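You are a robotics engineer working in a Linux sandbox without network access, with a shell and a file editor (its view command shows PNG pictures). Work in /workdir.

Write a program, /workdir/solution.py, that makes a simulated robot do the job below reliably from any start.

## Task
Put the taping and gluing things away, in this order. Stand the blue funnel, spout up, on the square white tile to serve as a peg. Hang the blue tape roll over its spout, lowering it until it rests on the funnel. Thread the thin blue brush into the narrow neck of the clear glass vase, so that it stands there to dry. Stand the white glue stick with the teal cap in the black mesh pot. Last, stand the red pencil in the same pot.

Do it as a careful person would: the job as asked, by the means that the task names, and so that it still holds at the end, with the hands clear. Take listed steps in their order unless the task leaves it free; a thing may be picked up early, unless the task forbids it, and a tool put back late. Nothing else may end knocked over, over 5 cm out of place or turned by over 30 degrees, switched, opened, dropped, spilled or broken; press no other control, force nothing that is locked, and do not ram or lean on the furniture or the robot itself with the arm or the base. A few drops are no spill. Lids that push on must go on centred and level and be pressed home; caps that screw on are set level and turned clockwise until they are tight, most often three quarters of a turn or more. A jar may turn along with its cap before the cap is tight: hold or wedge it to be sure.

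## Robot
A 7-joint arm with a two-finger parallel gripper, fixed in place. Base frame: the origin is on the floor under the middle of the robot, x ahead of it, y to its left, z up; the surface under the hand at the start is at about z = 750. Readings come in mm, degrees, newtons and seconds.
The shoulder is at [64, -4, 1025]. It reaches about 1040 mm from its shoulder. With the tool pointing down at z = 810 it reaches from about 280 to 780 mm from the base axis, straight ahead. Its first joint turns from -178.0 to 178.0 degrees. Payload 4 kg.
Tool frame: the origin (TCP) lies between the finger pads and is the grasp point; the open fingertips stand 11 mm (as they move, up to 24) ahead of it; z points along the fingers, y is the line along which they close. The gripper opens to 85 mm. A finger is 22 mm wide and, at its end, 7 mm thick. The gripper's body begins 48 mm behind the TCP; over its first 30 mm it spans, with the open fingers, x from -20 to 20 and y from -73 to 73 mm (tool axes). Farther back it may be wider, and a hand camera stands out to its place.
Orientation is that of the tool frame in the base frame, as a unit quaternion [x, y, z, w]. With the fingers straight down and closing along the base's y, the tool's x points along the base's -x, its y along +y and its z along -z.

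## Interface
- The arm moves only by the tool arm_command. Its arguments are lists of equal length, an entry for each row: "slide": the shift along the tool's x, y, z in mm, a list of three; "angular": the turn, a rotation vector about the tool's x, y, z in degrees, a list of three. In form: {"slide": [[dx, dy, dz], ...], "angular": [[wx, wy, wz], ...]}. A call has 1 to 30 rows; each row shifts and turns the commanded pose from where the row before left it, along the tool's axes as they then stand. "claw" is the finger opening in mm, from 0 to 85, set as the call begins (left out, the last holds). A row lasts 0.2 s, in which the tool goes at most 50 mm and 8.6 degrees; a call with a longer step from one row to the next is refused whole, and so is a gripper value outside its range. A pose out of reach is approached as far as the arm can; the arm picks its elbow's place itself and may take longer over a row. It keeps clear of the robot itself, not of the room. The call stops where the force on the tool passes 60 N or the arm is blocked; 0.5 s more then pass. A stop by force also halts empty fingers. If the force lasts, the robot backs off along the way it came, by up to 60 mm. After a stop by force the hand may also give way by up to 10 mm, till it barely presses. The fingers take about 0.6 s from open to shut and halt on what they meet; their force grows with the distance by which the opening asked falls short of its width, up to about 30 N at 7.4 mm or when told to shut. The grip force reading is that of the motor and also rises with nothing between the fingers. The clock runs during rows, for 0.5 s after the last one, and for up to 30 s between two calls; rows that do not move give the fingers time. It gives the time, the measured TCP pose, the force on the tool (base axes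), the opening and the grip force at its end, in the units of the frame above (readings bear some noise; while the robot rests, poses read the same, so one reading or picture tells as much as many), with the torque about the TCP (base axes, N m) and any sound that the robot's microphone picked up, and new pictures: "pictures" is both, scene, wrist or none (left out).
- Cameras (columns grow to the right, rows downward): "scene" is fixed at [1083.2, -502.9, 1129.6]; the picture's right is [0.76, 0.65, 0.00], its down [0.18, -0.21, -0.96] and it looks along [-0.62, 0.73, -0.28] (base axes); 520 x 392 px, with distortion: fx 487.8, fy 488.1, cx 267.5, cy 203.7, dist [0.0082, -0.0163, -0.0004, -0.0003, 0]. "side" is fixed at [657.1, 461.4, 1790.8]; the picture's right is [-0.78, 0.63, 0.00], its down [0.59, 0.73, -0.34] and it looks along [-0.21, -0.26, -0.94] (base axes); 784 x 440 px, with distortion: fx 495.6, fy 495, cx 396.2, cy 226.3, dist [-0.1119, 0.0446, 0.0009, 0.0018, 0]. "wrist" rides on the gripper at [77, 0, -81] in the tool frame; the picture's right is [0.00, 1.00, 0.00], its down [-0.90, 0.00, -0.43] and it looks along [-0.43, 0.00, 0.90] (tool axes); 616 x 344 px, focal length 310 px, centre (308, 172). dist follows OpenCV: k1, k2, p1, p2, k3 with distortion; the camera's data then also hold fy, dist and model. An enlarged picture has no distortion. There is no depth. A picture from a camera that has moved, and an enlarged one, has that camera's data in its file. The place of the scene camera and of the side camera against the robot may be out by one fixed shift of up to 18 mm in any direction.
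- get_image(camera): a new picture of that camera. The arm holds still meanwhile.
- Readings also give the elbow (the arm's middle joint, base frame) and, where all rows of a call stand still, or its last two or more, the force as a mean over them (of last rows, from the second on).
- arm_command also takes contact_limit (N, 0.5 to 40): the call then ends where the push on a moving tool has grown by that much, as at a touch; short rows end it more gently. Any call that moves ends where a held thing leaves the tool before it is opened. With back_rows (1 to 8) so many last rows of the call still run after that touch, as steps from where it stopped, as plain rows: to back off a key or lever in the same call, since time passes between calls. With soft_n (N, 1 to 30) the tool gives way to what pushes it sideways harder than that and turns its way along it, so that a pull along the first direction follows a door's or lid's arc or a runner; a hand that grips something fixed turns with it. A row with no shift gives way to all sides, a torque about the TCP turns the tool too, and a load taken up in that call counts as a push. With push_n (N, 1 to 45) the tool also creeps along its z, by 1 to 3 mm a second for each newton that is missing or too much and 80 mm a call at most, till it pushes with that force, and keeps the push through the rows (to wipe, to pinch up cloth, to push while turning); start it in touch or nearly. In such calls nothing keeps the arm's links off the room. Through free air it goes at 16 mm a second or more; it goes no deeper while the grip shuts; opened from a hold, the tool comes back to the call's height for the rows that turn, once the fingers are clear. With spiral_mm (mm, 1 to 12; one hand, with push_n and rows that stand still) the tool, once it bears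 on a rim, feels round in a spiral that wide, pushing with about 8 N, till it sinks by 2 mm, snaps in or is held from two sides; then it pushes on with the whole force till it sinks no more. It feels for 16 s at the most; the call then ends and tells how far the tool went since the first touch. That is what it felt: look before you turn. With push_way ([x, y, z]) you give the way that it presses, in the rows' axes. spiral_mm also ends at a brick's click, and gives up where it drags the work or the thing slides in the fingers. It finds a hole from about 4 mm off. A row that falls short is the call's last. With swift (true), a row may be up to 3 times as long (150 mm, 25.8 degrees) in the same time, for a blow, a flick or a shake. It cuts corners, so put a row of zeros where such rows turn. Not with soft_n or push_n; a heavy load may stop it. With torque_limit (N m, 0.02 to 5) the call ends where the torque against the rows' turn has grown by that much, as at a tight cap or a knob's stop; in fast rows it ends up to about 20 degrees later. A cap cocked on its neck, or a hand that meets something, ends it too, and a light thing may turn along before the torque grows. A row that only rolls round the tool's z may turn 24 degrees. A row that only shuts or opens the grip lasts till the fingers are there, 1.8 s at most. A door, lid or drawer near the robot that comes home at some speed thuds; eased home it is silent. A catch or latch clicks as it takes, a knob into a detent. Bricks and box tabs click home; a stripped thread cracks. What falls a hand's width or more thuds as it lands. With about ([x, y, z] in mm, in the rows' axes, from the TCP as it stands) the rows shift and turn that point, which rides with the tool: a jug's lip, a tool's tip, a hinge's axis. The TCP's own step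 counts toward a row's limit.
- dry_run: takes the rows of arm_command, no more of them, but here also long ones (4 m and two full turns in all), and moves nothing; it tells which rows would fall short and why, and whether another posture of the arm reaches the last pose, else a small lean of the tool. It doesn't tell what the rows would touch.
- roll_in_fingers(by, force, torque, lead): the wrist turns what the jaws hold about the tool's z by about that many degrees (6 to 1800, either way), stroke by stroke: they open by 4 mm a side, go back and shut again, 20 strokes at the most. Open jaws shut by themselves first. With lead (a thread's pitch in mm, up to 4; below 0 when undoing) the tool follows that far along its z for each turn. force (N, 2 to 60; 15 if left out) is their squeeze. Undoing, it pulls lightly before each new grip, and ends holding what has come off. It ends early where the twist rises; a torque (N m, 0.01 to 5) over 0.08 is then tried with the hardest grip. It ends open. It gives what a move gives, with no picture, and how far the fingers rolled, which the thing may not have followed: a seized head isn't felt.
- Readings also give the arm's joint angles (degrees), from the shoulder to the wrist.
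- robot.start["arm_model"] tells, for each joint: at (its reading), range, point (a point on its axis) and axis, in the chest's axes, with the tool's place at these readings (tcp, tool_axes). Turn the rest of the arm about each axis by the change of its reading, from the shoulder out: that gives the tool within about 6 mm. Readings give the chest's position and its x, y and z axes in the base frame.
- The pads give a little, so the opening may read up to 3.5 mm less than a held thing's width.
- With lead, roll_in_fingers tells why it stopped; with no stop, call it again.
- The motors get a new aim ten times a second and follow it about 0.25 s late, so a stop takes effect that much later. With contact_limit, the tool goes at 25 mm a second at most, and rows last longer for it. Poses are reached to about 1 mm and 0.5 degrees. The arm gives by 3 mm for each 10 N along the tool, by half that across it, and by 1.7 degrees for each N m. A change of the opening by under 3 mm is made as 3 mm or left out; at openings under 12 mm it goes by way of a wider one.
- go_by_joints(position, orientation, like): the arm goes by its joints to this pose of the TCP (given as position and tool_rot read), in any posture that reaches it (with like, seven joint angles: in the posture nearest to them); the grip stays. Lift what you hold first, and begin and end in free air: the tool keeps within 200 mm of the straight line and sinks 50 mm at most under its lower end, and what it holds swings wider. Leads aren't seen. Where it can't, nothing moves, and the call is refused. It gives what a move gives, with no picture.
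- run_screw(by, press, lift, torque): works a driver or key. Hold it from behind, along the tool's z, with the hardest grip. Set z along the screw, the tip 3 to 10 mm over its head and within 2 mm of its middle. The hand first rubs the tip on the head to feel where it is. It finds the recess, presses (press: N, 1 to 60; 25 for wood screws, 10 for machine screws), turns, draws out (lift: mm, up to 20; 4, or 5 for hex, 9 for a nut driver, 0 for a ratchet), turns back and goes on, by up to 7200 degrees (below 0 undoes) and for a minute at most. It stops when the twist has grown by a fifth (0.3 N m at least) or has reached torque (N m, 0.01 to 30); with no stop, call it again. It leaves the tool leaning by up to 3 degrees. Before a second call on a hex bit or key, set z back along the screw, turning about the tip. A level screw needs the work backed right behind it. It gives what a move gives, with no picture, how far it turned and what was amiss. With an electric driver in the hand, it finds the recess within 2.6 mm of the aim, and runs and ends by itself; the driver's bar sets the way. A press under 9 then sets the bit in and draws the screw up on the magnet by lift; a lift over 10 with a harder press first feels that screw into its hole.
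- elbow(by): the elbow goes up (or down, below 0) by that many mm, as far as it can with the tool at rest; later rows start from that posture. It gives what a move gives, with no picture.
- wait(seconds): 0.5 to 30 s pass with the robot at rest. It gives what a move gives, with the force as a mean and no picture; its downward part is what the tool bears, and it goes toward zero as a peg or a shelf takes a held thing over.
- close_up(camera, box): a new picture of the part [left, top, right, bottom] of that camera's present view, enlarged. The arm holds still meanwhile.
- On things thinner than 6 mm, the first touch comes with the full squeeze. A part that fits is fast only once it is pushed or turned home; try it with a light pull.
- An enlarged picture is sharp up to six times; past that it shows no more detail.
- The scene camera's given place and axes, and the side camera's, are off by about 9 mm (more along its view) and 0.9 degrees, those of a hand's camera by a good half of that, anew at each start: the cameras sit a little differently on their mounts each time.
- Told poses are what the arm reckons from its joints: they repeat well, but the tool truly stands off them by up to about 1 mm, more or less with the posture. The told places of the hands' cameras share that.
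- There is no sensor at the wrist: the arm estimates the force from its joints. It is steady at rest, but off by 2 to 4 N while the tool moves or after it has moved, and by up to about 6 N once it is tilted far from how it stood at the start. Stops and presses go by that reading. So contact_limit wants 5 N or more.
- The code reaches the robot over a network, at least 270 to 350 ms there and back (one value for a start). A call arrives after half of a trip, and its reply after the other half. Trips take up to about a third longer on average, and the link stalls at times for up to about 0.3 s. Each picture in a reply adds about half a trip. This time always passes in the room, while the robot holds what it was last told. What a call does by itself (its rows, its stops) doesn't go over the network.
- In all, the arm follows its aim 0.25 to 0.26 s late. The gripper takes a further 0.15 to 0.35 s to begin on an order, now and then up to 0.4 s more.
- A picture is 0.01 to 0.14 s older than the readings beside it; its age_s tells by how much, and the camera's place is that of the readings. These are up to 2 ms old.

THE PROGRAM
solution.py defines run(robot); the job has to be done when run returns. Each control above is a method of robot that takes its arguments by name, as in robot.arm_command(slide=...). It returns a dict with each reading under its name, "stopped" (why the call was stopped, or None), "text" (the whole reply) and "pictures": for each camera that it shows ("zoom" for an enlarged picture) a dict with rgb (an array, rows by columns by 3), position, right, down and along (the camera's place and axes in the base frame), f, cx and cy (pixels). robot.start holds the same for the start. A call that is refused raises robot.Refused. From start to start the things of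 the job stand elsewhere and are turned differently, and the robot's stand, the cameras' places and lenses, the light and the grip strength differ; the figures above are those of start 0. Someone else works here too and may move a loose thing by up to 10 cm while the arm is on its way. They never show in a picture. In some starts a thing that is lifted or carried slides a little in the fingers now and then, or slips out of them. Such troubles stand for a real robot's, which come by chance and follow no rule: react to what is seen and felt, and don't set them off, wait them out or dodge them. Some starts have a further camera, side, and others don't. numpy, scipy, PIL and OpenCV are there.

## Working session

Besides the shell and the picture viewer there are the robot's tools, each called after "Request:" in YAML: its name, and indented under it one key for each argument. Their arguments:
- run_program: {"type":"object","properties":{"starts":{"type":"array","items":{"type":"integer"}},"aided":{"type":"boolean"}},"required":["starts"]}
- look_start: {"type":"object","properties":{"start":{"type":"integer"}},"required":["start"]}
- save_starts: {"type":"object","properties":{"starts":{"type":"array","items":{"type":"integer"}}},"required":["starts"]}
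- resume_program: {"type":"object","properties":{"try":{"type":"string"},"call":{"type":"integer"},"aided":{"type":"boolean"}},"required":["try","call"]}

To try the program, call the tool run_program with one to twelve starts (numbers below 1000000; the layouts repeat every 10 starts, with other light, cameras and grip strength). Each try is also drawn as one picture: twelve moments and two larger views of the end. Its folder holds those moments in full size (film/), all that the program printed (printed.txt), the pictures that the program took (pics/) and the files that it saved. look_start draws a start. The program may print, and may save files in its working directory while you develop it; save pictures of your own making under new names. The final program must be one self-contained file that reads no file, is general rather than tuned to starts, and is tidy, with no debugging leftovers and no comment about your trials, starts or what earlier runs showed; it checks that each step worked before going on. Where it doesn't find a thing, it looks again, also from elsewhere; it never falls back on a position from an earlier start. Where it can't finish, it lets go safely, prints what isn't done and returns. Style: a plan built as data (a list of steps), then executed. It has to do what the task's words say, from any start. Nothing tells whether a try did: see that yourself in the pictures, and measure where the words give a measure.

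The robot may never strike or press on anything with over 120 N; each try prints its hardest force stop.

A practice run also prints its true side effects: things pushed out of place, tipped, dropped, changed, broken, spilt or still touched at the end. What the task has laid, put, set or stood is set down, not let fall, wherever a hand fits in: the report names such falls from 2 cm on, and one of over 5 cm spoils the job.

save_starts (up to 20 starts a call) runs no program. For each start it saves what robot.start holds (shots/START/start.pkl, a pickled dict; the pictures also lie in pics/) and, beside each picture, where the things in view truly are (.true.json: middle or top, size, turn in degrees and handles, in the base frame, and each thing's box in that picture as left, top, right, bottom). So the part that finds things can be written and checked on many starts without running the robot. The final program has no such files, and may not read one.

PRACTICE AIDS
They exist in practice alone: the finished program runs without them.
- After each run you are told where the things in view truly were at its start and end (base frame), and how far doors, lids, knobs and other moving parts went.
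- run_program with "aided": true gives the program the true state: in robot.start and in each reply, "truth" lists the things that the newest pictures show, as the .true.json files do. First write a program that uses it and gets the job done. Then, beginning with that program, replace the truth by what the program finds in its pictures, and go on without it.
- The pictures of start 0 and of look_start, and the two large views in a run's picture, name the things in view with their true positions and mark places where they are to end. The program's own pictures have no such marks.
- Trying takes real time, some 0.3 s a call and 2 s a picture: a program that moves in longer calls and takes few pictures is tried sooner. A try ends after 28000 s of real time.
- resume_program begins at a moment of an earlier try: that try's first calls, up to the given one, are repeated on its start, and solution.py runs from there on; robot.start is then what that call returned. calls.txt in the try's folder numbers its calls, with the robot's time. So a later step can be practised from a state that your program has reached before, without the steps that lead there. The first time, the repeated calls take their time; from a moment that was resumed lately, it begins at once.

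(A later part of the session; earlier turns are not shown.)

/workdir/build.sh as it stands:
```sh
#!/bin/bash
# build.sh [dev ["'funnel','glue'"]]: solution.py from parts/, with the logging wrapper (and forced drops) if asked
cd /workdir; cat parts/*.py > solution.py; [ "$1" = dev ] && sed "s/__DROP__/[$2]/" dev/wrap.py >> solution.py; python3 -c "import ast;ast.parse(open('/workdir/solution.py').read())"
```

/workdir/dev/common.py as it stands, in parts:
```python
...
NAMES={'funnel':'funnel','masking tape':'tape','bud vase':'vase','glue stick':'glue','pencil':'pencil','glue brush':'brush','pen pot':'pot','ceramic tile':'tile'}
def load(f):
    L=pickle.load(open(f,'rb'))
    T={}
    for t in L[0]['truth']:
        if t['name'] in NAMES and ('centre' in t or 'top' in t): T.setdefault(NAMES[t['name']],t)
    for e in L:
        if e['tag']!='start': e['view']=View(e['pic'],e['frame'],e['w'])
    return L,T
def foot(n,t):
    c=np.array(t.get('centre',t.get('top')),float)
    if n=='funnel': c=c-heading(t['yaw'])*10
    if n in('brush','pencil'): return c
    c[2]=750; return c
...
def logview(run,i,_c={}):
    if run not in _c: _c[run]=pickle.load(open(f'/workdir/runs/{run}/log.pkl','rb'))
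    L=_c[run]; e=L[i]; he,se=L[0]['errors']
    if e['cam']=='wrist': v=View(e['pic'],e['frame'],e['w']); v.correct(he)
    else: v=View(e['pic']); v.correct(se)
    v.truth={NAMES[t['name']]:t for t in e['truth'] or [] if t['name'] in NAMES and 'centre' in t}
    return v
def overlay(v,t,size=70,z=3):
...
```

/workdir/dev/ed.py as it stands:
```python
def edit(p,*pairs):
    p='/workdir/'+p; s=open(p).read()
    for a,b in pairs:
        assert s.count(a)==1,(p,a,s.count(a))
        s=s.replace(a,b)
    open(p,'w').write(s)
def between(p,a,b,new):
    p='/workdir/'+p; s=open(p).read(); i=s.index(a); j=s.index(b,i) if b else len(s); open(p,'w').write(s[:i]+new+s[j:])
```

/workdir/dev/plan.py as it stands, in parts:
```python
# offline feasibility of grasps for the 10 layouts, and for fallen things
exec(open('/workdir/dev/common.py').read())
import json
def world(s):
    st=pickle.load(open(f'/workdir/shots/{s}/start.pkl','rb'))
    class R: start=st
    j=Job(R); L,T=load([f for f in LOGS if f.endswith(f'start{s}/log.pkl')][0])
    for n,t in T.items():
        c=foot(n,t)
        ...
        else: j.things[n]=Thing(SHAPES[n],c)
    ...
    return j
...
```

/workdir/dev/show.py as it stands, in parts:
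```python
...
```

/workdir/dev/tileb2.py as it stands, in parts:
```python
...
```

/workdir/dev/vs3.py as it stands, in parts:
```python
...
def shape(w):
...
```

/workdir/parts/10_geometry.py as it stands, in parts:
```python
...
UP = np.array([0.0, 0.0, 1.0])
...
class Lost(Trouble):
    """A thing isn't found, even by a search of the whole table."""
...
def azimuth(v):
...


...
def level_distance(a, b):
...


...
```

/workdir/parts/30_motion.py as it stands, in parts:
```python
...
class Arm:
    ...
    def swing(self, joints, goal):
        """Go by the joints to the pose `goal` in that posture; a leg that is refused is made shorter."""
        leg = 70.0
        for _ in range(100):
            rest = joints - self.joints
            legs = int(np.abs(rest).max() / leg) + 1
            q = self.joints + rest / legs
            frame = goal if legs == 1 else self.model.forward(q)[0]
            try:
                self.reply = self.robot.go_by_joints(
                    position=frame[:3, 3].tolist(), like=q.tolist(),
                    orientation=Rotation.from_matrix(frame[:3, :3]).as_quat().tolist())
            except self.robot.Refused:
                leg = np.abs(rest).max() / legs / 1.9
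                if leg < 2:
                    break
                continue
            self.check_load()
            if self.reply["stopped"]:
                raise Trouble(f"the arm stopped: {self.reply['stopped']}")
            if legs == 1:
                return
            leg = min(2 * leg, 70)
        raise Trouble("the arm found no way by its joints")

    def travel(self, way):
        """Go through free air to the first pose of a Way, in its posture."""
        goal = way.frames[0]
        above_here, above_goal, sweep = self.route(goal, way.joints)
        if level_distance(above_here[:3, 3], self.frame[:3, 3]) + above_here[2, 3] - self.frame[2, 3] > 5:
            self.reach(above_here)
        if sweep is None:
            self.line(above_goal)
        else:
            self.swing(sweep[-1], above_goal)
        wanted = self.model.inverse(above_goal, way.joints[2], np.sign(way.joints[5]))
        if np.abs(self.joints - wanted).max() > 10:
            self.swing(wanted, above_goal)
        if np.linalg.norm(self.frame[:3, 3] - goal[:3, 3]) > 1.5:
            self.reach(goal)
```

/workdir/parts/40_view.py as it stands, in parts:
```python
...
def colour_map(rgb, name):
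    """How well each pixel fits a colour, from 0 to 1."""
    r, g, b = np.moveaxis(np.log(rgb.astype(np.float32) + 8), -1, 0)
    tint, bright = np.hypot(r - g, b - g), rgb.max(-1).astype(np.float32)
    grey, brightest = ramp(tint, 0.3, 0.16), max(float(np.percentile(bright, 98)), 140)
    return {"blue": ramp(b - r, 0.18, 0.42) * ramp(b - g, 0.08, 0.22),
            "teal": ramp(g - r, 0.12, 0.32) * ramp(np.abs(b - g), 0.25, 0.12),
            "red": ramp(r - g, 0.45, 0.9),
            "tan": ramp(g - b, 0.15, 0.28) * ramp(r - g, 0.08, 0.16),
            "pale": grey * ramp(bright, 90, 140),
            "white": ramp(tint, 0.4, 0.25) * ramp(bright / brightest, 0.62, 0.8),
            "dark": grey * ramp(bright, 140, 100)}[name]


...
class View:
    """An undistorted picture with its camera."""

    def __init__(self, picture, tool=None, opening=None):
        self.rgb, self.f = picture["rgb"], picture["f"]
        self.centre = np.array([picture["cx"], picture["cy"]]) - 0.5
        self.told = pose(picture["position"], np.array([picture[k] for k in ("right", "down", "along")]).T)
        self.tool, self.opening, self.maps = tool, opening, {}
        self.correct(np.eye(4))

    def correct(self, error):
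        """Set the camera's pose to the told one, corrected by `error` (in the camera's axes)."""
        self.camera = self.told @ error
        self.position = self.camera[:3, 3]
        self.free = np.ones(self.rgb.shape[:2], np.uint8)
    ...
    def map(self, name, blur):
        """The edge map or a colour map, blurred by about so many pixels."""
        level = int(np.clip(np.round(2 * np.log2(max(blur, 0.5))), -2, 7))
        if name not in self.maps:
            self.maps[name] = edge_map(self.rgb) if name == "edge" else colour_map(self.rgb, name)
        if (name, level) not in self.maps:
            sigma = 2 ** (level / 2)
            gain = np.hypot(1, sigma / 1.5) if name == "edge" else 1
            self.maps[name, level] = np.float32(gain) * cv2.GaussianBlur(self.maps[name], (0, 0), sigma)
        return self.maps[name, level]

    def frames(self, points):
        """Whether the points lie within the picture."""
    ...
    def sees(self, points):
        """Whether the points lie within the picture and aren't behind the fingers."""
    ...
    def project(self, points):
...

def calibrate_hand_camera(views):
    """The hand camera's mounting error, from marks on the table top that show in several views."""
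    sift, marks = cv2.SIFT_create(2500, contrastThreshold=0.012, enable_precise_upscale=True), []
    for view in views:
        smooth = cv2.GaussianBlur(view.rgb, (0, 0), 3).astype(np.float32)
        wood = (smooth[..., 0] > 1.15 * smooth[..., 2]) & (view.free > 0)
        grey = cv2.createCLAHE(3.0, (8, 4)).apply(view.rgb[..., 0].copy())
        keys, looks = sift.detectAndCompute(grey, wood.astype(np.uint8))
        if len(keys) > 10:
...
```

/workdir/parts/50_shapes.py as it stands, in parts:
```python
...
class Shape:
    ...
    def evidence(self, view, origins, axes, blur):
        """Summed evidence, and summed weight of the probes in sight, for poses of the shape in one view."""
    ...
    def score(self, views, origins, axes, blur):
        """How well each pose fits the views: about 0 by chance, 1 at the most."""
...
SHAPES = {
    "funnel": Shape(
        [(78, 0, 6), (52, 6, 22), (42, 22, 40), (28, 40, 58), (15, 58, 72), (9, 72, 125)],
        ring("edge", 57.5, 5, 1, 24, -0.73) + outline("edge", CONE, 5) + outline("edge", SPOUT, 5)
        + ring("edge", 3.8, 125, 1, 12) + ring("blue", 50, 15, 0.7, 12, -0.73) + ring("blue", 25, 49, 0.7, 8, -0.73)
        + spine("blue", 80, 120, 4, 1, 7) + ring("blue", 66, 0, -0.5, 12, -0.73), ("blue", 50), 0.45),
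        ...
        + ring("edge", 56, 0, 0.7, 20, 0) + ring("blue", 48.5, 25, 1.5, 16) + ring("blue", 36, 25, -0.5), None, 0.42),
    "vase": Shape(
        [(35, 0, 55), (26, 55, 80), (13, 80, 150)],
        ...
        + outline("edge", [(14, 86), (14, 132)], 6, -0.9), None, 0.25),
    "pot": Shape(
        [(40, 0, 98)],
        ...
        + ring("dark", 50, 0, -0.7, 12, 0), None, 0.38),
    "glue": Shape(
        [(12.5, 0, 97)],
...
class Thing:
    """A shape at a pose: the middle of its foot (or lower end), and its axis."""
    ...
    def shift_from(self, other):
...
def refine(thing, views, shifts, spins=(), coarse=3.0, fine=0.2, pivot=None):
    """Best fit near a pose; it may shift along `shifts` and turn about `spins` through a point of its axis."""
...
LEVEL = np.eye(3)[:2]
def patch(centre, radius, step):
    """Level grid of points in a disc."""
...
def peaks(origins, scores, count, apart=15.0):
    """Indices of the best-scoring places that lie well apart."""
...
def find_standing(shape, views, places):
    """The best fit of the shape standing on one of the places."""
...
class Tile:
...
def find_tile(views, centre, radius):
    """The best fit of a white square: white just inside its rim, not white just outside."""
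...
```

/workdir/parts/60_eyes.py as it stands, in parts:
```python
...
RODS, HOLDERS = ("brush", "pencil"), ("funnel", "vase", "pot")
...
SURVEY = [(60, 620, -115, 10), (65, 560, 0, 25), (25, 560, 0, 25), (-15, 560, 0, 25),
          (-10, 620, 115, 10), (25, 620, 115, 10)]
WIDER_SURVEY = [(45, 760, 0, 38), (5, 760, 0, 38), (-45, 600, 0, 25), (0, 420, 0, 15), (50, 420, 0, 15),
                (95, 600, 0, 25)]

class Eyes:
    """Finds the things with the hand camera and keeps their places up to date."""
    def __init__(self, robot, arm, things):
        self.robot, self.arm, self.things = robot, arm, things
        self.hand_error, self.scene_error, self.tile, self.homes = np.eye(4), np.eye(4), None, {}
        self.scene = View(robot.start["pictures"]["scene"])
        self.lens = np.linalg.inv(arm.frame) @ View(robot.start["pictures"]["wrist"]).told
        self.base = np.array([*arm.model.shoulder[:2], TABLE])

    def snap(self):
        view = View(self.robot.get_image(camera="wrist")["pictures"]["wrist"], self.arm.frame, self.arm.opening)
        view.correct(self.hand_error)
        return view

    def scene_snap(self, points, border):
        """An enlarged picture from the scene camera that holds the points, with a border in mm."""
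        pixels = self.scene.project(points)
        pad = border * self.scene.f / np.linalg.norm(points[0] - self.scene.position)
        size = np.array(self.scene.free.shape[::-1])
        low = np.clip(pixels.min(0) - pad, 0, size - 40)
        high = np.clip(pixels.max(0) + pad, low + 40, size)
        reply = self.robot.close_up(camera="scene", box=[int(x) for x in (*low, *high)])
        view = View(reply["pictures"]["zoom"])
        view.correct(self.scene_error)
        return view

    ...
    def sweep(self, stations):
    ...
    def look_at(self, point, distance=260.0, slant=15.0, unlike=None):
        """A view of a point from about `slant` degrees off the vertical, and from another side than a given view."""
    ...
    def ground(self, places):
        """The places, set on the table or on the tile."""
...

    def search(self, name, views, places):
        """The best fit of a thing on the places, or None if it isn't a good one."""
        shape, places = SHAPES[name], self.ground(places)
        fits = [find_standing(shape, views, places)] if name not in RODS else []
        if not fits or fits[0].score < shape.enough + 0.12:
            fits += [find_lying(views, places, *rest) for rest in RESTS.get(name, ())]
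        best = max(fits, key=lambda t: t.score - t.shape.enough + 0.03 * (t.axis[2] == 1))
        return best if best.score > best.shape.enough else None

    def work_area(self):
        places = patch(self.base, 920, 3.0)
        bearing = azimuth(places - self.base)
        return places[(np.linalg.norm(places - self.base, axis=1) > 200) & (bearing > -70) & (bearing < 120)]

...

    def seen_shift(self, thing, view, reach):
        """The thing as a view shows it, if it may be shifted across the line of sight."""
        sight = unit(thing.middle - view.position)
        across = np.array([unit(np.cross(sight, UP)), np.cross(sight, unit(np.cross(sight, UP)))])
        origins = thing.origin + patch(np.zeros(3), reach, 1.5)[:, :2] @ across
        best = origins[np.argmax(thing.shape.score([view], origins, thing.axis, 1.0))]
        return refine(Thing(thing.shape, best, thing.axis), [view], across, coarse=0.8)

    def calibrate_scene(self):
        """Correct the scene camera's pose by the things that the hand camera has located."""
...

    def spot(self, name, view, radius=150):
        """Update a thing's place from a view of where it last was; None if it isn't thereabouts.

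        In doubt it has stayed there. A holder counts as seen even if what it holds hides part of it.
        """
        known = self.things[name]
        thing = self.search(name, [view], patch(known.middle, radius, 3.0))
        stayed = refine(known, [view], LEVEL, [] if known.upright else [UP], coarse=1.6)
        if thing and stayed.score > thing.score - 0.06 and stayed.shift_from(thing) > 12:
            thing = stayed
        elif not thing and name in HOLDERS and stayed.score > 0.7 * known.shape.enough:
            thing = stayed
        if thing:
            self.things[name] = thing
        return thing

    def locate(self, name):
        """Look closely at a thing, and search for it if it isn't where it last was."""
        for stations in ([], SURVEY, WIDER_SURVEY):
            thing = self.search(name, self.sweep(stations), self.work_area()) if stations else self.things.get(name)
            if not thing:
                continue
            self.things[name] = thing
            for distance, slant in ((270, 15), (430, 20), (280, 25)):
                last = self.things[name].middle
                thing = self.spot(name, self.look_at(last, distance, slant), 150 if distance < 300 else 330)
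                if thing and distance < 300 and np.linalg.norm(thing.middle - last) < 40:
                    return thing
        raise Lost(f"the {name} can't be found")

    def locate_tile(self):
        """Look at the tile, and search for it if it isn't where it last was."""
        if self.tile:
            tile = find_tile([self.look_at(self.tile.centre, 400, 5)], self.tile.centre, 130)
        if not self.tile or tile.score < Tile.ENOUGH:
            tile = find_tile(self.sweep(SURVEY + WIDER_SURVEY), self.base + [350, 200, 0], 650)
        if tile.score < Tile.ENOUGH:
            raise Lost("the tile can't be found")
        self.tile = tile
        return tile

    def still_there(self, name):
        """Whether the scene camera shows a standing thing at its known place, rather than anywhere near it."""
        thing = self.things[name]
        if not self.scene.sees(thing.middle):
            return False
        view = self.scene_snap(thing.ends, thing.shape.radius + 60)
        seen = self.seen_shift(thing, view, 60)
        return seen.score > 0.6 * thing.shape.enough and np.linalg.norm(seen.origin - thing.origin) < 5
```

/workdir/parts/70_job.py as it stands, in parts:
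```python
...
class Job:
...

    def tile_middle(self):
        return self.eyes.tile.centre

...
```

```bash
cd /workdir && python3 - <<'EOF'
exec(open('dev/ed.py').read())
edit('parts/60_eyes.py',('''WIDER_SURVEY = [(45, 760, 0, 38), (5, 760, 0, 38), (-45, 600, 0, 25), (0, 420, 0, 15), (50, 420, 0, 15),
                (95, 600, 0, 25)]''','''WIDER_SURVEY = [(75, 760, 0, 38), (40, 760, 0, 38), (0, 760, 0, 38), (-45, 600, 0, 25), (0, 420, 0, 15),
                (55, 420, 0, 15)]'''))
edit('parts/30_motion.py',('for _ in range(100):','for _ in range(36):'),('wanted).max() > 10:','wanted).max() > 12:'))
EOF
./build.sh dev; cat > dev/cast.py <<'EOF'
exec(open('/workdir/dev/common.py').read())
rng=np.random.default_rng(0)
for run in sys.argv[1:]:
    L=pickle.load(open(f'runs/{run}/log.pkl','rb')); he=L[0]['errors'][0]
    W=[e for e in L if e['cam']=='wrist' and e['frame'] is not None][:6]
    T={}
    for e in W:
        for t in e['truth']:
            if t['name'] in NAMES and 'centre' in t: T.setdefault(NAMES[t['name']],t)
    for tag,gain,blur,noise in (('plain',[1,1,1],0,0),('warm dim',[0.85,0.77,0.68],0,0),('cool dim',[0.68,0.76,0.85],0,0),('bright',[1.3,1.3,1.3],0,0),('soft',[1,1,1],0.8,3)):
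        V=[]
        for e in W:
            p=dict(e['pic']); x=p['rgb']*np.array(gain,np.float32)
            if blur: x=cv2.GaussianBlur(x,(0,0),blur)+rng.normal(0,noise,x.shape)
            p['rgb']=np.clip(x,0,255).astype(np.uint8); V.append(View(p,e['frame'],e['w']))
        E=calibrate_hand_camera(V)
        for v in V: v.correct(E)
        e=Eyes.__new__(Eyes); e.tile=None; e.base=np.array([60,0,750.]); out=[]
        for n in SHAPES:
            t=e.search(n,V,e.work_area()); c=foot(n,T[n])
            out.append('%s %s'%(n[:4],'%+.2f(%.0f)'%(t.score-t.shape.enough,level_distance(t.middle,c)) if t else 'NONE'))
        print(run,tag.ljust(8),*out,flush=True)
EOF
(python3 dev/cast.py 020_start21 016_start11 > v/c1.txt 2>&1 &  python3 dev/cast.py 016_start18 020_start23 > v/c2.txt 2>&1; wait); cat v/c1.txt v/c2.txt
```

```text
020_start21 plain    funn +0.22(1) tape +0.33(1) vase +0.08(1) pot +0.26(0) glue +0.29(0) brus +0.34(1) penc +0.29(1)
020_start21 warm dim funn +0.21(1) tape +0.34(1) vase +0.10(0) pot +0.25(1) glue +0.26(0) brus +0.23(0) penc +0.29(1)
020_start21 cool dim funn +0.22(1) tape +0.33(1) vase +0.07(165) pot +0.26(0) glue +0.23(0) brus +0.33(1) penc +0.15(1)
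020_start21 bright   funn +0.22(1) tape +0.33(1) vase +0.07(164) pot +0.26(0) glue +0.30(0) brus +0.34(1) penc +0.30(1)
020_start21 soft     funn +0.22(1) tape +0.34(1) vase +0.10(165) pot +0.24(0) glue +0.29(0) brus +0.35(1) penc +0.29(1)
016_start11 plain    funn +0.23(1) tape +0.35(1) vase +0.09(166) pot +0.28(1) glue +0.31(1) brus +0.37(0) penc +0.29(1)
016_start11 warm dim funn +0.23(1) tape +0.36(1) vase +0.11(1) pot +0.28(1) glue +0.25(1) brus +0.30(1) penc +0.32(1)
016_start11 cool dim funn +0.23(1) tape +0.35(1) vase +0.09(167) pot +0.22(1) glue +0.17(1) brus +0.30(1) penc +0.09(1)
016_start11 bright   funn +0.23(1) tape +0.35(1) vase +0.09(166) pot +0.28(1) glue +0.33(1) brus +0.38(0) penc +0.31(1)
016_start11 soft     funn +0.21(1) tape +0.35(1) vase +0.10(166) pot +0.21(2) glue +0.29(1) brus +0.35(1) penc +0.24(1)
016_start18 plain    funn +0.25(2) tape +0.33(2) vase +0.10(1) pot +0.23(2) glue +0.33(2) brus +0.19(2) penc +0.28(1)
016_start18 warm dim funn +0.17(2) tape +0.31(2) vase +0.05(1) pot +0.08(1) glue +0.15(2) brus NONE penc +0.20(1)
016_start18 cool dim funn +0.26(2) tape +0.33(2) vase +0.11(1) pot +0.26(1) glue +0.27(2) brus +0.34(2) penc +0.26(1)
016_start18 bright   funn +0.26(2) tape +0.33(2) vase +0.08(1) pot +0.22(2) glue +0.35(2) brus +0.20(2) penc +0.27(1)
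016_start18 soft     funn +0.25(2) tape +0.33(2) vase +0.07(1) pot +0.16(1) glue +0.32(2) brus +0.15(2) penc +0.28(1)
020_start23 plain    funn +0.26(1) tape +0.34(1) vase +0.16(1) pot +0.24(1) glue +0.37(1) brus +0.29(1) penc +0.33(1)
020_start23 warm dim funn +0.23(1) tape +0.35(1) vase +0.09(1) pot +0.16(1) glue +0.24(1) brus +0.02(2) penc +0.32(1)
020_start23 cool dim funn +0.27(1) tape +0.34(1) vase +0.13(1) pot +0.25(1) glue +0.33(1) brus +0.33(1) penc +0.23(1)
020_start23 bright   funn +0.26(1) tape +0.34(1) vase +0.15(1) pot +0.21(1) glue +0.38(1) brus +0.30(1) penc +0.33(1)
020_start23 soft     funn +0.26(2) tape +0.35(1) vase +0.14(1) pot +0.21(1) glue +0.38(1) brus +0.28(1) penc +0.33(1)
```

```bash
cd /workdir && grep "search vase" runs/016_start11/dbg.txt runs/014_start1/dbg.txt | head -8 | cut -c1-190; python3 - <<'EOF'
exec(open('/workdir/dev/common.py').read())
run='016_start11'
L=pickle.load(open(f'runs/{run}/log.pkl','rb'))
V=[logview(run,i) for i in range(len(L)) if L[i]['cam']=='wrist' and L[i]['frame'] is not None][:6]
e=Eyes.__new__(Eyes); e.tile=None; e.base=np.array([60,0,750.])
P=e.work_area(); sh=SHAPES['vase']; sc=sh.score(V,P,UP,2.0)
fits=[refine(Thing(sh,P[i]),V,LEVEL,coarse=1.6) for i in peaks(P,sc,4)]
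ims=[]
for t in fits:
    print(t.origin,'%.2f'%t.score,[('%.2f'%sh.score([v],t.origin[None],UP,0.45)[0],'%.2f'%(sh.evidence(v,t.origin[None],UP[None],0.45)[1][0]/sh.weight)) for v in V])
fits.sort(key=lambda t:-t.score)
for t in fits[:2]:
    for v in V:
        if v.frames(t.ends).any(): ims.append(overlay(v,t,60,2))
print(len(ims))
cv2.imwrite('v/m.jpg',np.vstack([np.hstack((ims+[ims[0]*0]*5)[i:i+5]) for i in range(0,len(ims),5)]))
EOF
```

```text
runs/016_start11/dbg.txt:[19 46s] search vase -> o[372.5 304.3 750. ] ax(0,tilt 0.0) s0.34 [372.5 304.3 825. ] TRUE [536.0, 334.0, 825.0] yaw 31.0 tilt 0 pic8
runs/016_start11/dbg.txt:[22 70s] search vase -> None  TRUE [536.0, 334.0, 825.0] yaw 31.0 tilt 0 pic9
runs/016_start11/dbg.txt:[24 73s] search vase -> o[535.3 334.1 750. ] ax(0,tilt 0.0) s0.26 [535.3 334.1 825. ] TRUE [536.0, 334.0, 825.0] yaw 31.0 tilt 0 pic10
runs/016_start11/dbg.txt:[27 78s] search vase -> o[535.7 334.3 750. ] ax(0,tilt 0.0) s0.29 [535.7 334.3 825. ] TRUE [536.0, 334.0, 825.0] yaw 31.0 tilt 0 pic11
runs/016_start11/dbg.txt:[808 1104s] search vase -> o[535.1 333.5 750. ] ax(0,tilt 0.0) s0.39 [535.1 333.5 825. ] TRUE [536.0, 334.0, 825.0] yaw 31.0 tilt 0 pic111
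runs/016_start11/dbg.txt:[830 1148s] search vase -> o[534.7 334.1 750. ] ax(0,tilt 0.0) s0.31 [534.7 334.1 825. ] TRUE [536.0, 334.0, 825.0] yaw 31.0 tilt 0 pic115
runs/016_start11/dbg.txt:[833 1155s] search vase -> o[536.5 333.9 750. ] ax(0,tilt 0.0) s0.32 [536.5 333.9 825. ] TRUE [536.0, 334.0, 825.0] yaw 31.0 tilt 0 pic116
runs/016_start11/dbg.txt:[836 1160s] search vase -> o[535.5 333.7 750. ] ax(0,tilt 0.0) s0.36 [535.5 333.7 825. ] TRUE [536.0, 334.0, 825.0] yaw 31.0 tilt 0 pic117
[372.6 304.2 750. ] 0.34 [('0.20', '0.27'), ('0.19', '0.16'), ('0.22', '0.18'), ('0.00', '0.00'), ('0.00', '0.00'), ('0.16', '0.15')]
[535.6 333.4 750. ] 0.34 [('0.00', '0.00'), ('0.21', '0.56'), ('0.34', '0.87'), ('0.00', '0.01'), ('0.00', '0.00'), ('0.25', '0.67')]
[389.8 308.2 750. ] 0.24 [('0.09', '0.20'), ('0.06', '0.08'), ('0.16', '0.19'), ('0.00', '0.00'), ('0.00', '0.00'), ('0.20', '0.17')]
[372.6 304.2 750. ] 0.34 [('0.20', '0.27'), ('0.19', '0.16'), ('0.22', '0.18'), ('0.00', '0.00'), ('0.00', '0.00'), ('0.16', '0.15')]
8
```

View /workdir/v/m.jpg

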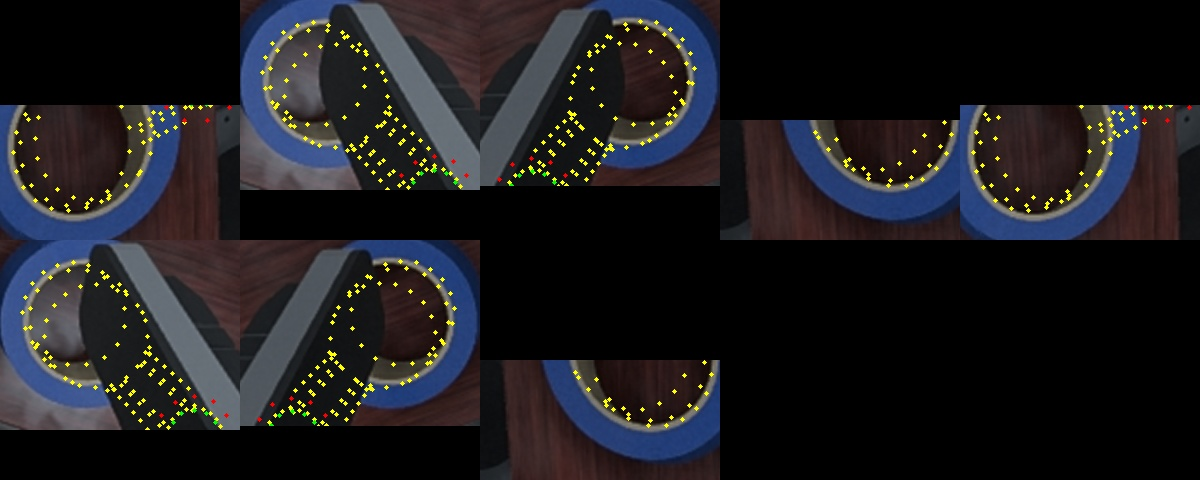

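```bash
cd /workdir && for d in runs/01[4-9]_* runs/020_*; do echo "$(basename $d) $(grep 'search vase' $d/dbg.txt | sed -E 's/.*(None|s0\.[0-9]+).*/\1/; s/s0\.//' | head -12 | tr '\n' ' ')"; done
```

```text
014_start0 34 36 34 30 
014_start1 46 42 36 31 44 33 
014_start3 41 37 33 
014_start9 34 38 42 26 
015_start12 37 29 31 30 31 34 30 34 None 
015_start14 35 35 33 33 30 35 None 
015_start15 41 32 34 33 37 35 35 39 35 37 40 35 
015_start17 38 35 36 38 35 30 
016_start11 34 None 26 29 39 31 32 36 27 34 31 31 
016_start13 41 36 39 35 36 30 34 36 33 36 
016_start16 34 36 34 33 36 36 30 30 
016_start18 35 35 31 36 
017_start5 37 36 37 36 
018_start10 34 34 35 28 27 26 35 
018_start14 34 34 36 None 27 27 27 
018_start19 38 36 36 35 35 34 35 35 30 35 37 29 
019_start14 34 34 35 28 26 25 27 
019_start16 35 35 31 30 34 28 29 32 33 
019_start19 37 37 35 27 30 28 
020_start20 34 38 39 37 33 34 34 
020_start21 33 39 37 None 32 32 34 
020_start22 38 37 25 32 29 32 
020_start23 41 34 33 30 27 32 
020_start26 37 34 27 33 37 31 29 27 29 
020_start29 39 37 26 None 30 29 
```

```bash
cd /workdir && python3 - <<'EOF'
exec(open('dev/ed.py').read())
edit('parts/40_view.py',
('''    def __init__(self, picture, tool=None, opening=None):
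        self.rgb, self.f = picture["rgb"], picture["f"]''','''    def __init__(self, picture, tool=None, opening=None):
        self.rgb, self.f = picture["rgb"], picture["f"]'''),
('''        self.tool, self.opening, self.maps = tool, opening, {}
        self.correct(np.eye(4))

    def correct(self, error):
        """Set the camera's pose to the told one, corrected by `error` (in the camera's axes)."""
        self.camera = self.told @ error
''','''        self.tool, self.opening = tool, opening
        self.correct(np.eye(4))

    def correct(self, error, gains=1.0):
        """Correct the camera's told pose by `error` (in the camera's axes) and its colours by `gains`."""
        self.camera, self.gains, self.maps = self.told @ error, gains, {}
'''),
('colour_map(self.rgb, name)','colour_map(self.rgb * self.gains, name)'),
('''def calibrate_hand_camera(views):''','''def white_balance(views, points):
    """The gains that undo a camera's colour cast, from points on something white."""
    colours = []
    for view in views:
        u, v = np.round(view.project(points[view.sees(points)])).astype(int).T
        colours.extend(view.rgb[v, u][view.map("white", 1)[v, u] > 0.5])
    white = np.median(colours, 0) if len(colours) > 20 else np.ones(3)
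    return white.mean() / white


def calibrate_hand_camera(views):'''))
s=open('parts/50_shapes.py').read()
i=s.index('    "vase": Shape('); j=s.index('    "pot": Shape('); k=s.index('    "glue": Shape(')
open('parts/50_shapes.py','w').write(s[:i]+s[j:k]+s[i:j]+s[k:])
edit('parts/60_eyes.py',
('''        self.hand_error, self.scene_error, self.tile, self.homes = np.eye(4), np.eye(4), None, {}
''','''        self.hand_error, self.hand_gains, self.scene_error, self.scene_gains = np.eye(4), 1.0, np.eye(4), 1.0
        self.tile, self.homes, self.seen_closely = None, {}, set()
'''),
('''self.arm.opening)
        view.correct(self.hand_error)
''','''self.arm.opening)
        view.correct(self.hand_error, self.hand_gains)
'''),
('''        view.correct(self.scene_error)
        return view''','''        view.correct(self.scene_error, self.scene_gains)
        return view'''))
between('parts/60_eyes.py','    def work_area(self):','    def seen_shift','''    def work_area(self, name):
        """The places where a thing is sought; a holder can't stand where another bulky thing does."""
        places = patch(self.base, 920, 3.0)
        bearing = azimuth(places - self.base)
        free = (np.linalg.norm(places - self.base, axis=1) > 200) & (bearing > -70) & (bearing < 120)
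        for other, thing in self.things.items():
            if name in ("vase", "pot") and other != name and thing.shape.radius > 30:
                free &= np.linalg.norm((places - thing.middle)[:, :2], axis=1) > 45
        return places[free]

    def survey(self):
        """Calibrate both cameras and note where everything is."""
        views = self.sweep(SURVEY)
        self.hand_error = calibrate_hand_camera(views)
        for view in views:
            view.correct(self.hand_error)
        for stations in ([], WIDER_SURVEY):
            views += self.sweep(stations)
            if not self.tile:
                self.note_tile(views)
            for name in SHAPES:
                thing = self.things.get(name) or self.search(name, views, self.work_area(name))
                if thing:
                    self.things[name] = thing
            if self.tile and len(self.things) == len(SHAPES):
                break
        for name, thing in list(self.things.items()):
            if thing.score < thing.shape.enough + 0.17:
                with suppress(Trouble):
                    self.locate(name)
        self.homes = {name: self.ground(thing.middle) for name, thing in self.things.items()}
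        self.calibrate_scene()

    def note_tile(self, views):
        """Seek the tile on the whole table, and balance the cameras' colours on it."""
        tile = find_tile(views, self.base + [350, 200, 0], 650)
        self.tile = tile if tile.score > Tile.ENOUGH else None
        if self.tile:
            white = patch(tile.centre, 70, 7.0)
            self.hand_gains, self.scene_gains = white_balance(views, white), white_balance([self.scene], white)
            for view in views:
                view.correct(self.hand_error, self.hand_gains)

''')
between('parts/60_eyes.py','    def spot(self','    def still_there','''    def spot(self, name, view, radius=150):
        """Update a thing's place from a view of where it last was; None if it isn't thereabouts.

        Once it has been seen closely, it has in doubt stayed there, and a holder then counts as seen
        even if what it holds hides part of it.
        """
        known = self.things[name]
        thing = self.search(name, [view], patch(known.middle, radius, 3.0))
        if name in self.seen_closely:
            stayed = refine(known, [view], LEVEL, [] if known.upright else [UP], coarse=1.6)
            if thing and stayed.score > thing.score - 0.06 and stayed.shift_from(thing) > 12:
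                thing = stayed
            elif not thing and name in HOLDERS and stayed.score > 0.7 * known.shape.enough:
                thing = stayed
        if thing:
            self.things[name] = thing
        return thing

    def locate(self, name):
        """Look closely at a thing, and search for it if it isn't where it last was."""
        for stations in ([], SURVEY, WIDER_SURVEY):
            if stations:
                self.seen_closely.discard(name)
                thing = self.search(name, self.sweep(stations), self.work_area(name))
            else:
                thing = self.things.get(name)
            if not thing:
                continue
            self.things[name] = thing
            for distance, slant in ((270, 15), (430, 20), (280, 25)):
                last = self.things[name].middle
                thing = self.spot(name, self.look_at(last, distance, slant), 150 if distance < 300 else 330)
                if thing and distance < 300 and np.linalg.norm(thing.middle - last) < 40:
                    self.seen_closely.add(name)
                    return thing
        raise Lost(f"the {name} can't be found")

    def locate_tile(self):
        """Look at the tile, and search for it if it isn't where it last was."""
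        tile = self.tile and find_tile([self.look_at(self.tile.centre, 400, 5)], self.tile.centre, 130)
        if tile and tile.score > Tile.ENOUGH:
            self.tile = tile
        else:
            self.note_tile(self.sweep(SURVEY + WIDER_SURVEY))
        if not self.tile:
            raise Lost("the tile can't be found")
        return self.tile

''')
edit('parts/70_job.py',('''    def tile_middle(self):
        return self.eyes.tile.centre''','''    def tile_middle(self):
        return (self.eyes.tile or self.eyes.locate_tile()).centre'''))
edit('dev/cast.py',('''e.base=np.array([60,0,750.]); out=[]''','''e.base=np.array([60,0,750.]); e.things={}; e.hand_error=E; e.scene=View([x for x in L if x['cam']=='scene'][0]['pic']); e.note_tile(V); out=[np.round(e.hand_gains,2),np.round(e.scene_gains,2)]'''),('e.work_area()); c=foot(n,T[n])','e.work_area(n)); c=foot(n,T[n]); e.things.update({n:t} if t else {})'))
EOF
(python3 dev/cast.py 020_start21 016_start11 > v/c1.txt 2>&1 &  python3 dev/cast.py 016_start18 020_start23 > v/c2.txt 2>&1; wait); cat v/c1.txt v/c2.txt
```

```text
020_start21 plain    [1.01 0.99 1.  ] [1.01 1.   1.  ] funn +0.22(1) tape +0.33(1) pot +0.26(0) vase +0.08(1) glue +0.29(0) brus +0.34(1) penc +0.29(1)
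020_start21 warm dim [0.91 0.98 1.13] [1.01 1.   1.  ] funn +0.22(1) tape +0.34(1) pot +0.26(1) vase +0.08(1) glue +0.24(0) brus +0.33(1) penc +0.27(1)
020_start21 cool dim [1.13 1.   0.9 ] [1.01 1.   1.  ] funn +0.22(1) tape +0.33(1) pot +0.26(0) vase +0.08(0) glue +0.23(0) brus +0.34(1) penc +0.27(1)
020_start21 bright   [1. 1. 1.] [1.01 1.   1.  ] funn +0.22(1) tape +0.33(1) pot +0.26(0) vase +0.07(1) glue +0.30(0) brus +0.34(1) penc +0.30(1)
020_start21 soft     [1.01 0.99 1.  ] [1.01 1.   1.  ] funn +0.22(1) tape +0.34(1) pot +0.24(0) vase +0.06(0) glue +0.29(0) brus +0.35(1) penc +0.29(1)
016_start11 plain    [1.05 0.99 0.96] [1.02 1.   0.98] funn +0.23(1) tape +0.35(1) pot +0.28(1) vase +0.10(1) glue +0.30(1) brus +0.36(1) penc +0.32(1)
016_start11 warm dim [0.95 0.98 1.08] [1.02 1.   0.98] funn +0.23(1) tape +0.36(1) pot +0.28(1) vase +0.10(1) glue +0.24(1) brus +0.35(1) penc +0.30(1)
016_start11 cool dim [1.19 1.   0.86] [1.02 1.   0.98] funn +0.23(1) tape +0.35(1) pot +0.28(1) vase +0.10(1) glue +0.24(1) brus +0.36(1) penc +0.30(1)
016_start11 bright   [1.05 0.99 0.96] [1.02 1.   0.98] funn +0.23(1) tape +0.35(1) pot +0.28(1) vase +0.11(1) glue +0.33(1) brus +0.37(1) penc +0.33(1)
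016_start11 soft     [1.05 0.99 0.96] [1.02 1.   0.98] funn +0.21(1) tape +0.35(1) pot +0.22(2) vase +0.04(0) glue +0.29(1) brus +0.35(1) penc +0.28(1)
016_start18 plain    [0.9  0.99 1.14] [0.92 0.99 1.11] funn +0.26(2) tape +0.33(2) pot +0.26(1) vase +0.12(1) glue +0.33(2) brus +0.34(2) penc +0.28(1)
Traceback (most recent call last):
  File "/workdir/dev/cast.py", line 18, in <module>
    e=Eyes.__new__(Eyes); e.tile=None; e.base=np.array([60,0,750.]); e.things={}; e.hand_error=E; e.scene=View([x for x in L if x['cam']=='scene'][0]['pic']); e.note_tile(V); out=[np.round(e.hand_gains,2),np.round(e.scene_gains,2)]
                                                                                                                                                                                             ^^^^^^^^^^^^
AttributeError: 'Eyes' object has no attribute 'hand_gains'
```

```bash
cd /workdir && sed -i 's/ramp(tint, 0.4, 0.25)/ramp(tint, 0.5, 0.35)/' parts/40_view.py && (python3 dev/tileb2.py > v/c1.txt 2>&1 &  python3 dev/cast.py 016_start18 020_start23 > v/c2.txt 2>&1; wait); sed -E 's/\([0-9]\)//g; s/\|//g' v/c1.txt | awk '{m=9; for(i=2;i<=NF;i++) if($i<m) m=$i; printf "%s:%s ",$1,m}'; echo; cat v/c2.txt
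```

```text
29:0.72 26:0.71 23:0.71 22:0.71 21:0.70 20:0.69 19:0.71 16:0.71 14:0.70 10:0.71 5:0.70 18:0.71 13:0.71 11:0.70 17:0.72 15:0.71 12:0.71 9:0.71 3:0.70 1:0.71 0:0.71 8:0.71 7:0.71 6:0.70 4:0.72 2:0.71 
016_start18 plain    [0.9  0.99 1.14] [0.92 0.99 1.11] funn +0.26(2) tape +0.33(2) pot +0.26(1) vase +0.12(1) glue +0.33(2) brus +0.34(2) penc +0.28(1)
016_start18 warm dim [0.82 1.   1.29] [0.92 0.99 1.11] funn +0.26(2) tape +0.34(2) pot +0.26(1) vase +0.11(1) glue +0.27(2) brus +0.34(2) penc +0.27(1)
016_start18 cool dim [1.   0.99 1.01] [0.92 0.99 1.11] funn +0.26(2) tape +0.33(2) pot +0.26(1) vase +0.11(1) glue +0.27(2) brus +0.34(2) penc +0.26(1)
016_start18 bright   [0.98 0.98 1.04] [0.92 0.99 1.11] funn +0.26(2) tape +0.33(2) pot +0.23(2) vase +0.09(1) glue +0.38(2) brus +0.27(2) penc +0.27(1)
016_start18 soft     [0.9  0.99 1.14] [0.92 0.99 1.11] funn +0.26(2) tape +0.33(2) pot +0.21(1) vase +0.12(1) glue +0.34(2) brus +0.35(2) penc +0.29(1)
020_start23 plain    [0.96 0.98 1.06] [0.92 0.99 1.11] funn +0.26(1) tape +0.34(1) pot +0.24(1) vase +0.16(1) glue +0.37(1) brus +0.33(1) penc +0.31(1)
020_start23 warm dim [0.87 0.98 1.2 ] [0.92 0.99 1.11] funn +0.26(1) tape +0.35(1) pot +0.25(1) vase +0.15(1) glue +0.33(1) brus +0.31(1) penc +0.31(1)
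020_start23 cool dim [1.08 0.98 0.95] [0.92 0.99 1.11] funn +0.27(1) tape +0.34(1) pot +0.25(1) vase +0.15(1) glue +0.33(1) brus +0.32(1) penc +0.30(1)
020_start23 bright   [1. 1. 1.] [0.92 0.99 1.11] funn +0.26(1) tape +0.34(1) pot +0.21(1) vase +0.15(1) glue +0.38(1) brus +0.30(1) penc +0.33(1)
020_start23 soft     [0.97 0.98 1.06] [0.92 0.99 1.11] funn +0.26(2) tape +0.35(1) pot +0.22(1) vase +0.15(1) glue +0.38(1) brus +0.34(1) penc +0.32(1)
```

```bash
cd /workdir && cat > dev/vasem.py <<'EOF'
exec(open('/workdir/dev/common.py').read())
import re
rng=np.random.default_rng(0); seen=set(); sh=SHAPES['vase']
for d in sorted(glob.glob('/workdir/runs/01[4-9]_*')+glob.glob('/workdir/runs/020_*'),reverse=True):
    s=d.split('start')[1]
    if s in seen: continue
    seen.add(s); run=d.split('/')[-1]; txt=open(d+'/dbg.txt').read()
    m=re.search(r'== brush\n(?:.*\n)*?.*search vase.*TRUE \[([-\d.]+), ([-\d.]+).* pic(\d+)',txt)
    if not m: continue
    L=pickle.load(open(d+'/log.pkl','rb')); e=L[int(m[3])]; c=np.array([float(m[1]),float(m[2]),750]); out=[]
    for blur,noise in ((0,0),(0.8,3)):
        p=dict(e['pic']); x=p['rgb'].astype(np.float32)
        if blur: x=cv2.GaussianBlur(x,(0,0),blur)+rng.normal(0,noise,x.shape)
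        p['rgb']=np.clip(x,0,255).astype(np.uint8); v=View(p,e['frame'],e['w']); v.correct(L[0]['errors'][0])
        P=patch(c,200,3.); t=find_standing(sh,[v],P); f=find_standing(sh,[v],P[np.linalg.norm(P-c,axis=1)>30])
        out.append('%.2f(%.0f) false %.2f'%(t.score,level_distance(t.origin,c),f.score))
    print(s,' | '.join(out),flush=True)
EOF
python3 dev/vasem.py
```

```text
29 0.37(1) false 0.14 | 0.35(1) false 0.15
26 0.34(2) false 0.15 | 0.32(2) false 0.15
23 0.34(1) false 0.14 | 0.35(1) false 0.15
22 0.37(2) false 0.17 | 0.35(2) false 0.17
21 0.37(1) false 0.17 | 0.36(1) false 0.17
20 0.39(1) false 0.20 | 0.38(1) false 0.20
19 0.37(2) false 0.21 | 0.36(1) false 0.15
16 0.35(1) false 0.16 | 0.31(1) false 0.15
14 0.35(1) false 0.17 | 0.30(1) false 0.16
10 0.35(0) false 0.18 | 0.32(0) false 0.17
5 0.37(2) false 0.18 | 0.34(2) false 0.16
18 0.35(1) false 0.19 | 0.33(1) false 0.18
13 0.36(1) false 0.15 | 0.34(1) false 0.15
11 0.39(1) false 0.22 | 0.36(1) false 0.21
17 0.35(1) false 0.19 | 0.32(1) false 0.16
15 0.32(1) false 0.19 | 0.29(1) false 0.19
12 0.29(0) false 0.17 | 0.30(0) false 0.16
9 0.42(1) false 0.16 | 0.39(1) false 0.16
3 0.37(0) false 0.18 | 0.35(0) false 0.18
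1 0.42(1) false 0.22 | 0.40(1) false 0.20
0 0.33(0) false 0.16 | 0.35(1) false 0.16
```

```bash
cd /workdir && python3 - <<'EOF'
exec(open('dev/ed.py').read())
edit('parts/60_eyes.py',
('''    def search(self, name, views, places):
        """The best fit of a thing on the places, or None if it isn't a good one."""''','''    def search(self, name, views, places, share=1.0):
        """The best fit of a thing on the places, or None if it lacks that share of the score of a true match."""'''),
('return best if best.score > best.shape.enough else None','return best if best.score > share * best.shape.enough else None'),
('self.search(name, views, self.work_area(name))','self.seek(name, views)'),
('self.search(name, self.sweep(stations), self.work_area(name))','self.seek(name, self.sweep(stations))'))
between('parts/60_eyes.py','    def work_area(self','    def survey','''    def seek(self, name, views):
        """A place on the whole table that is worth a close look; a holder can't be where another bulky thing is."""
        places = patch(self.base, 920, 3.0)
        bearing = azimuth(places - self.base)
        free = (np.linalg.norm(places - self.base, axis=1) > 200) & (bearing > -70) & (bearing < 120)
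        for other, thing in self.things.items():
            if name in ("vase", "pot") and other != name and thing.shape.radius > 30:
                free &= np.linalg.norm((places - thing.middle)[:, :2], axis=1) > 45
        return self.search(name, views, places[free], 0.87)

''')
EOF
sed -i 's/e.search(n,V,e.work_area(n))/e.seek(n,V)/' dev/cast.py; ./build.sh && awk 'length>120{print FILENAME": "FNR": "length}' solution.py; ./build.sh dev; python3 dev/plan.py | cut -c1-60 | head -3
```

```text
0 funnel 0 c3 0.4s | tape -90 c14 0.2s | brush (180, 8) c16 
1 funnel -15 c7 0.3s | tape 90 c13 0.2s | brush (0, 0) c9 0.
2 funnel -15 c10 0.3s | tape 90 c17 0.2s | brush (180, -6) c
```

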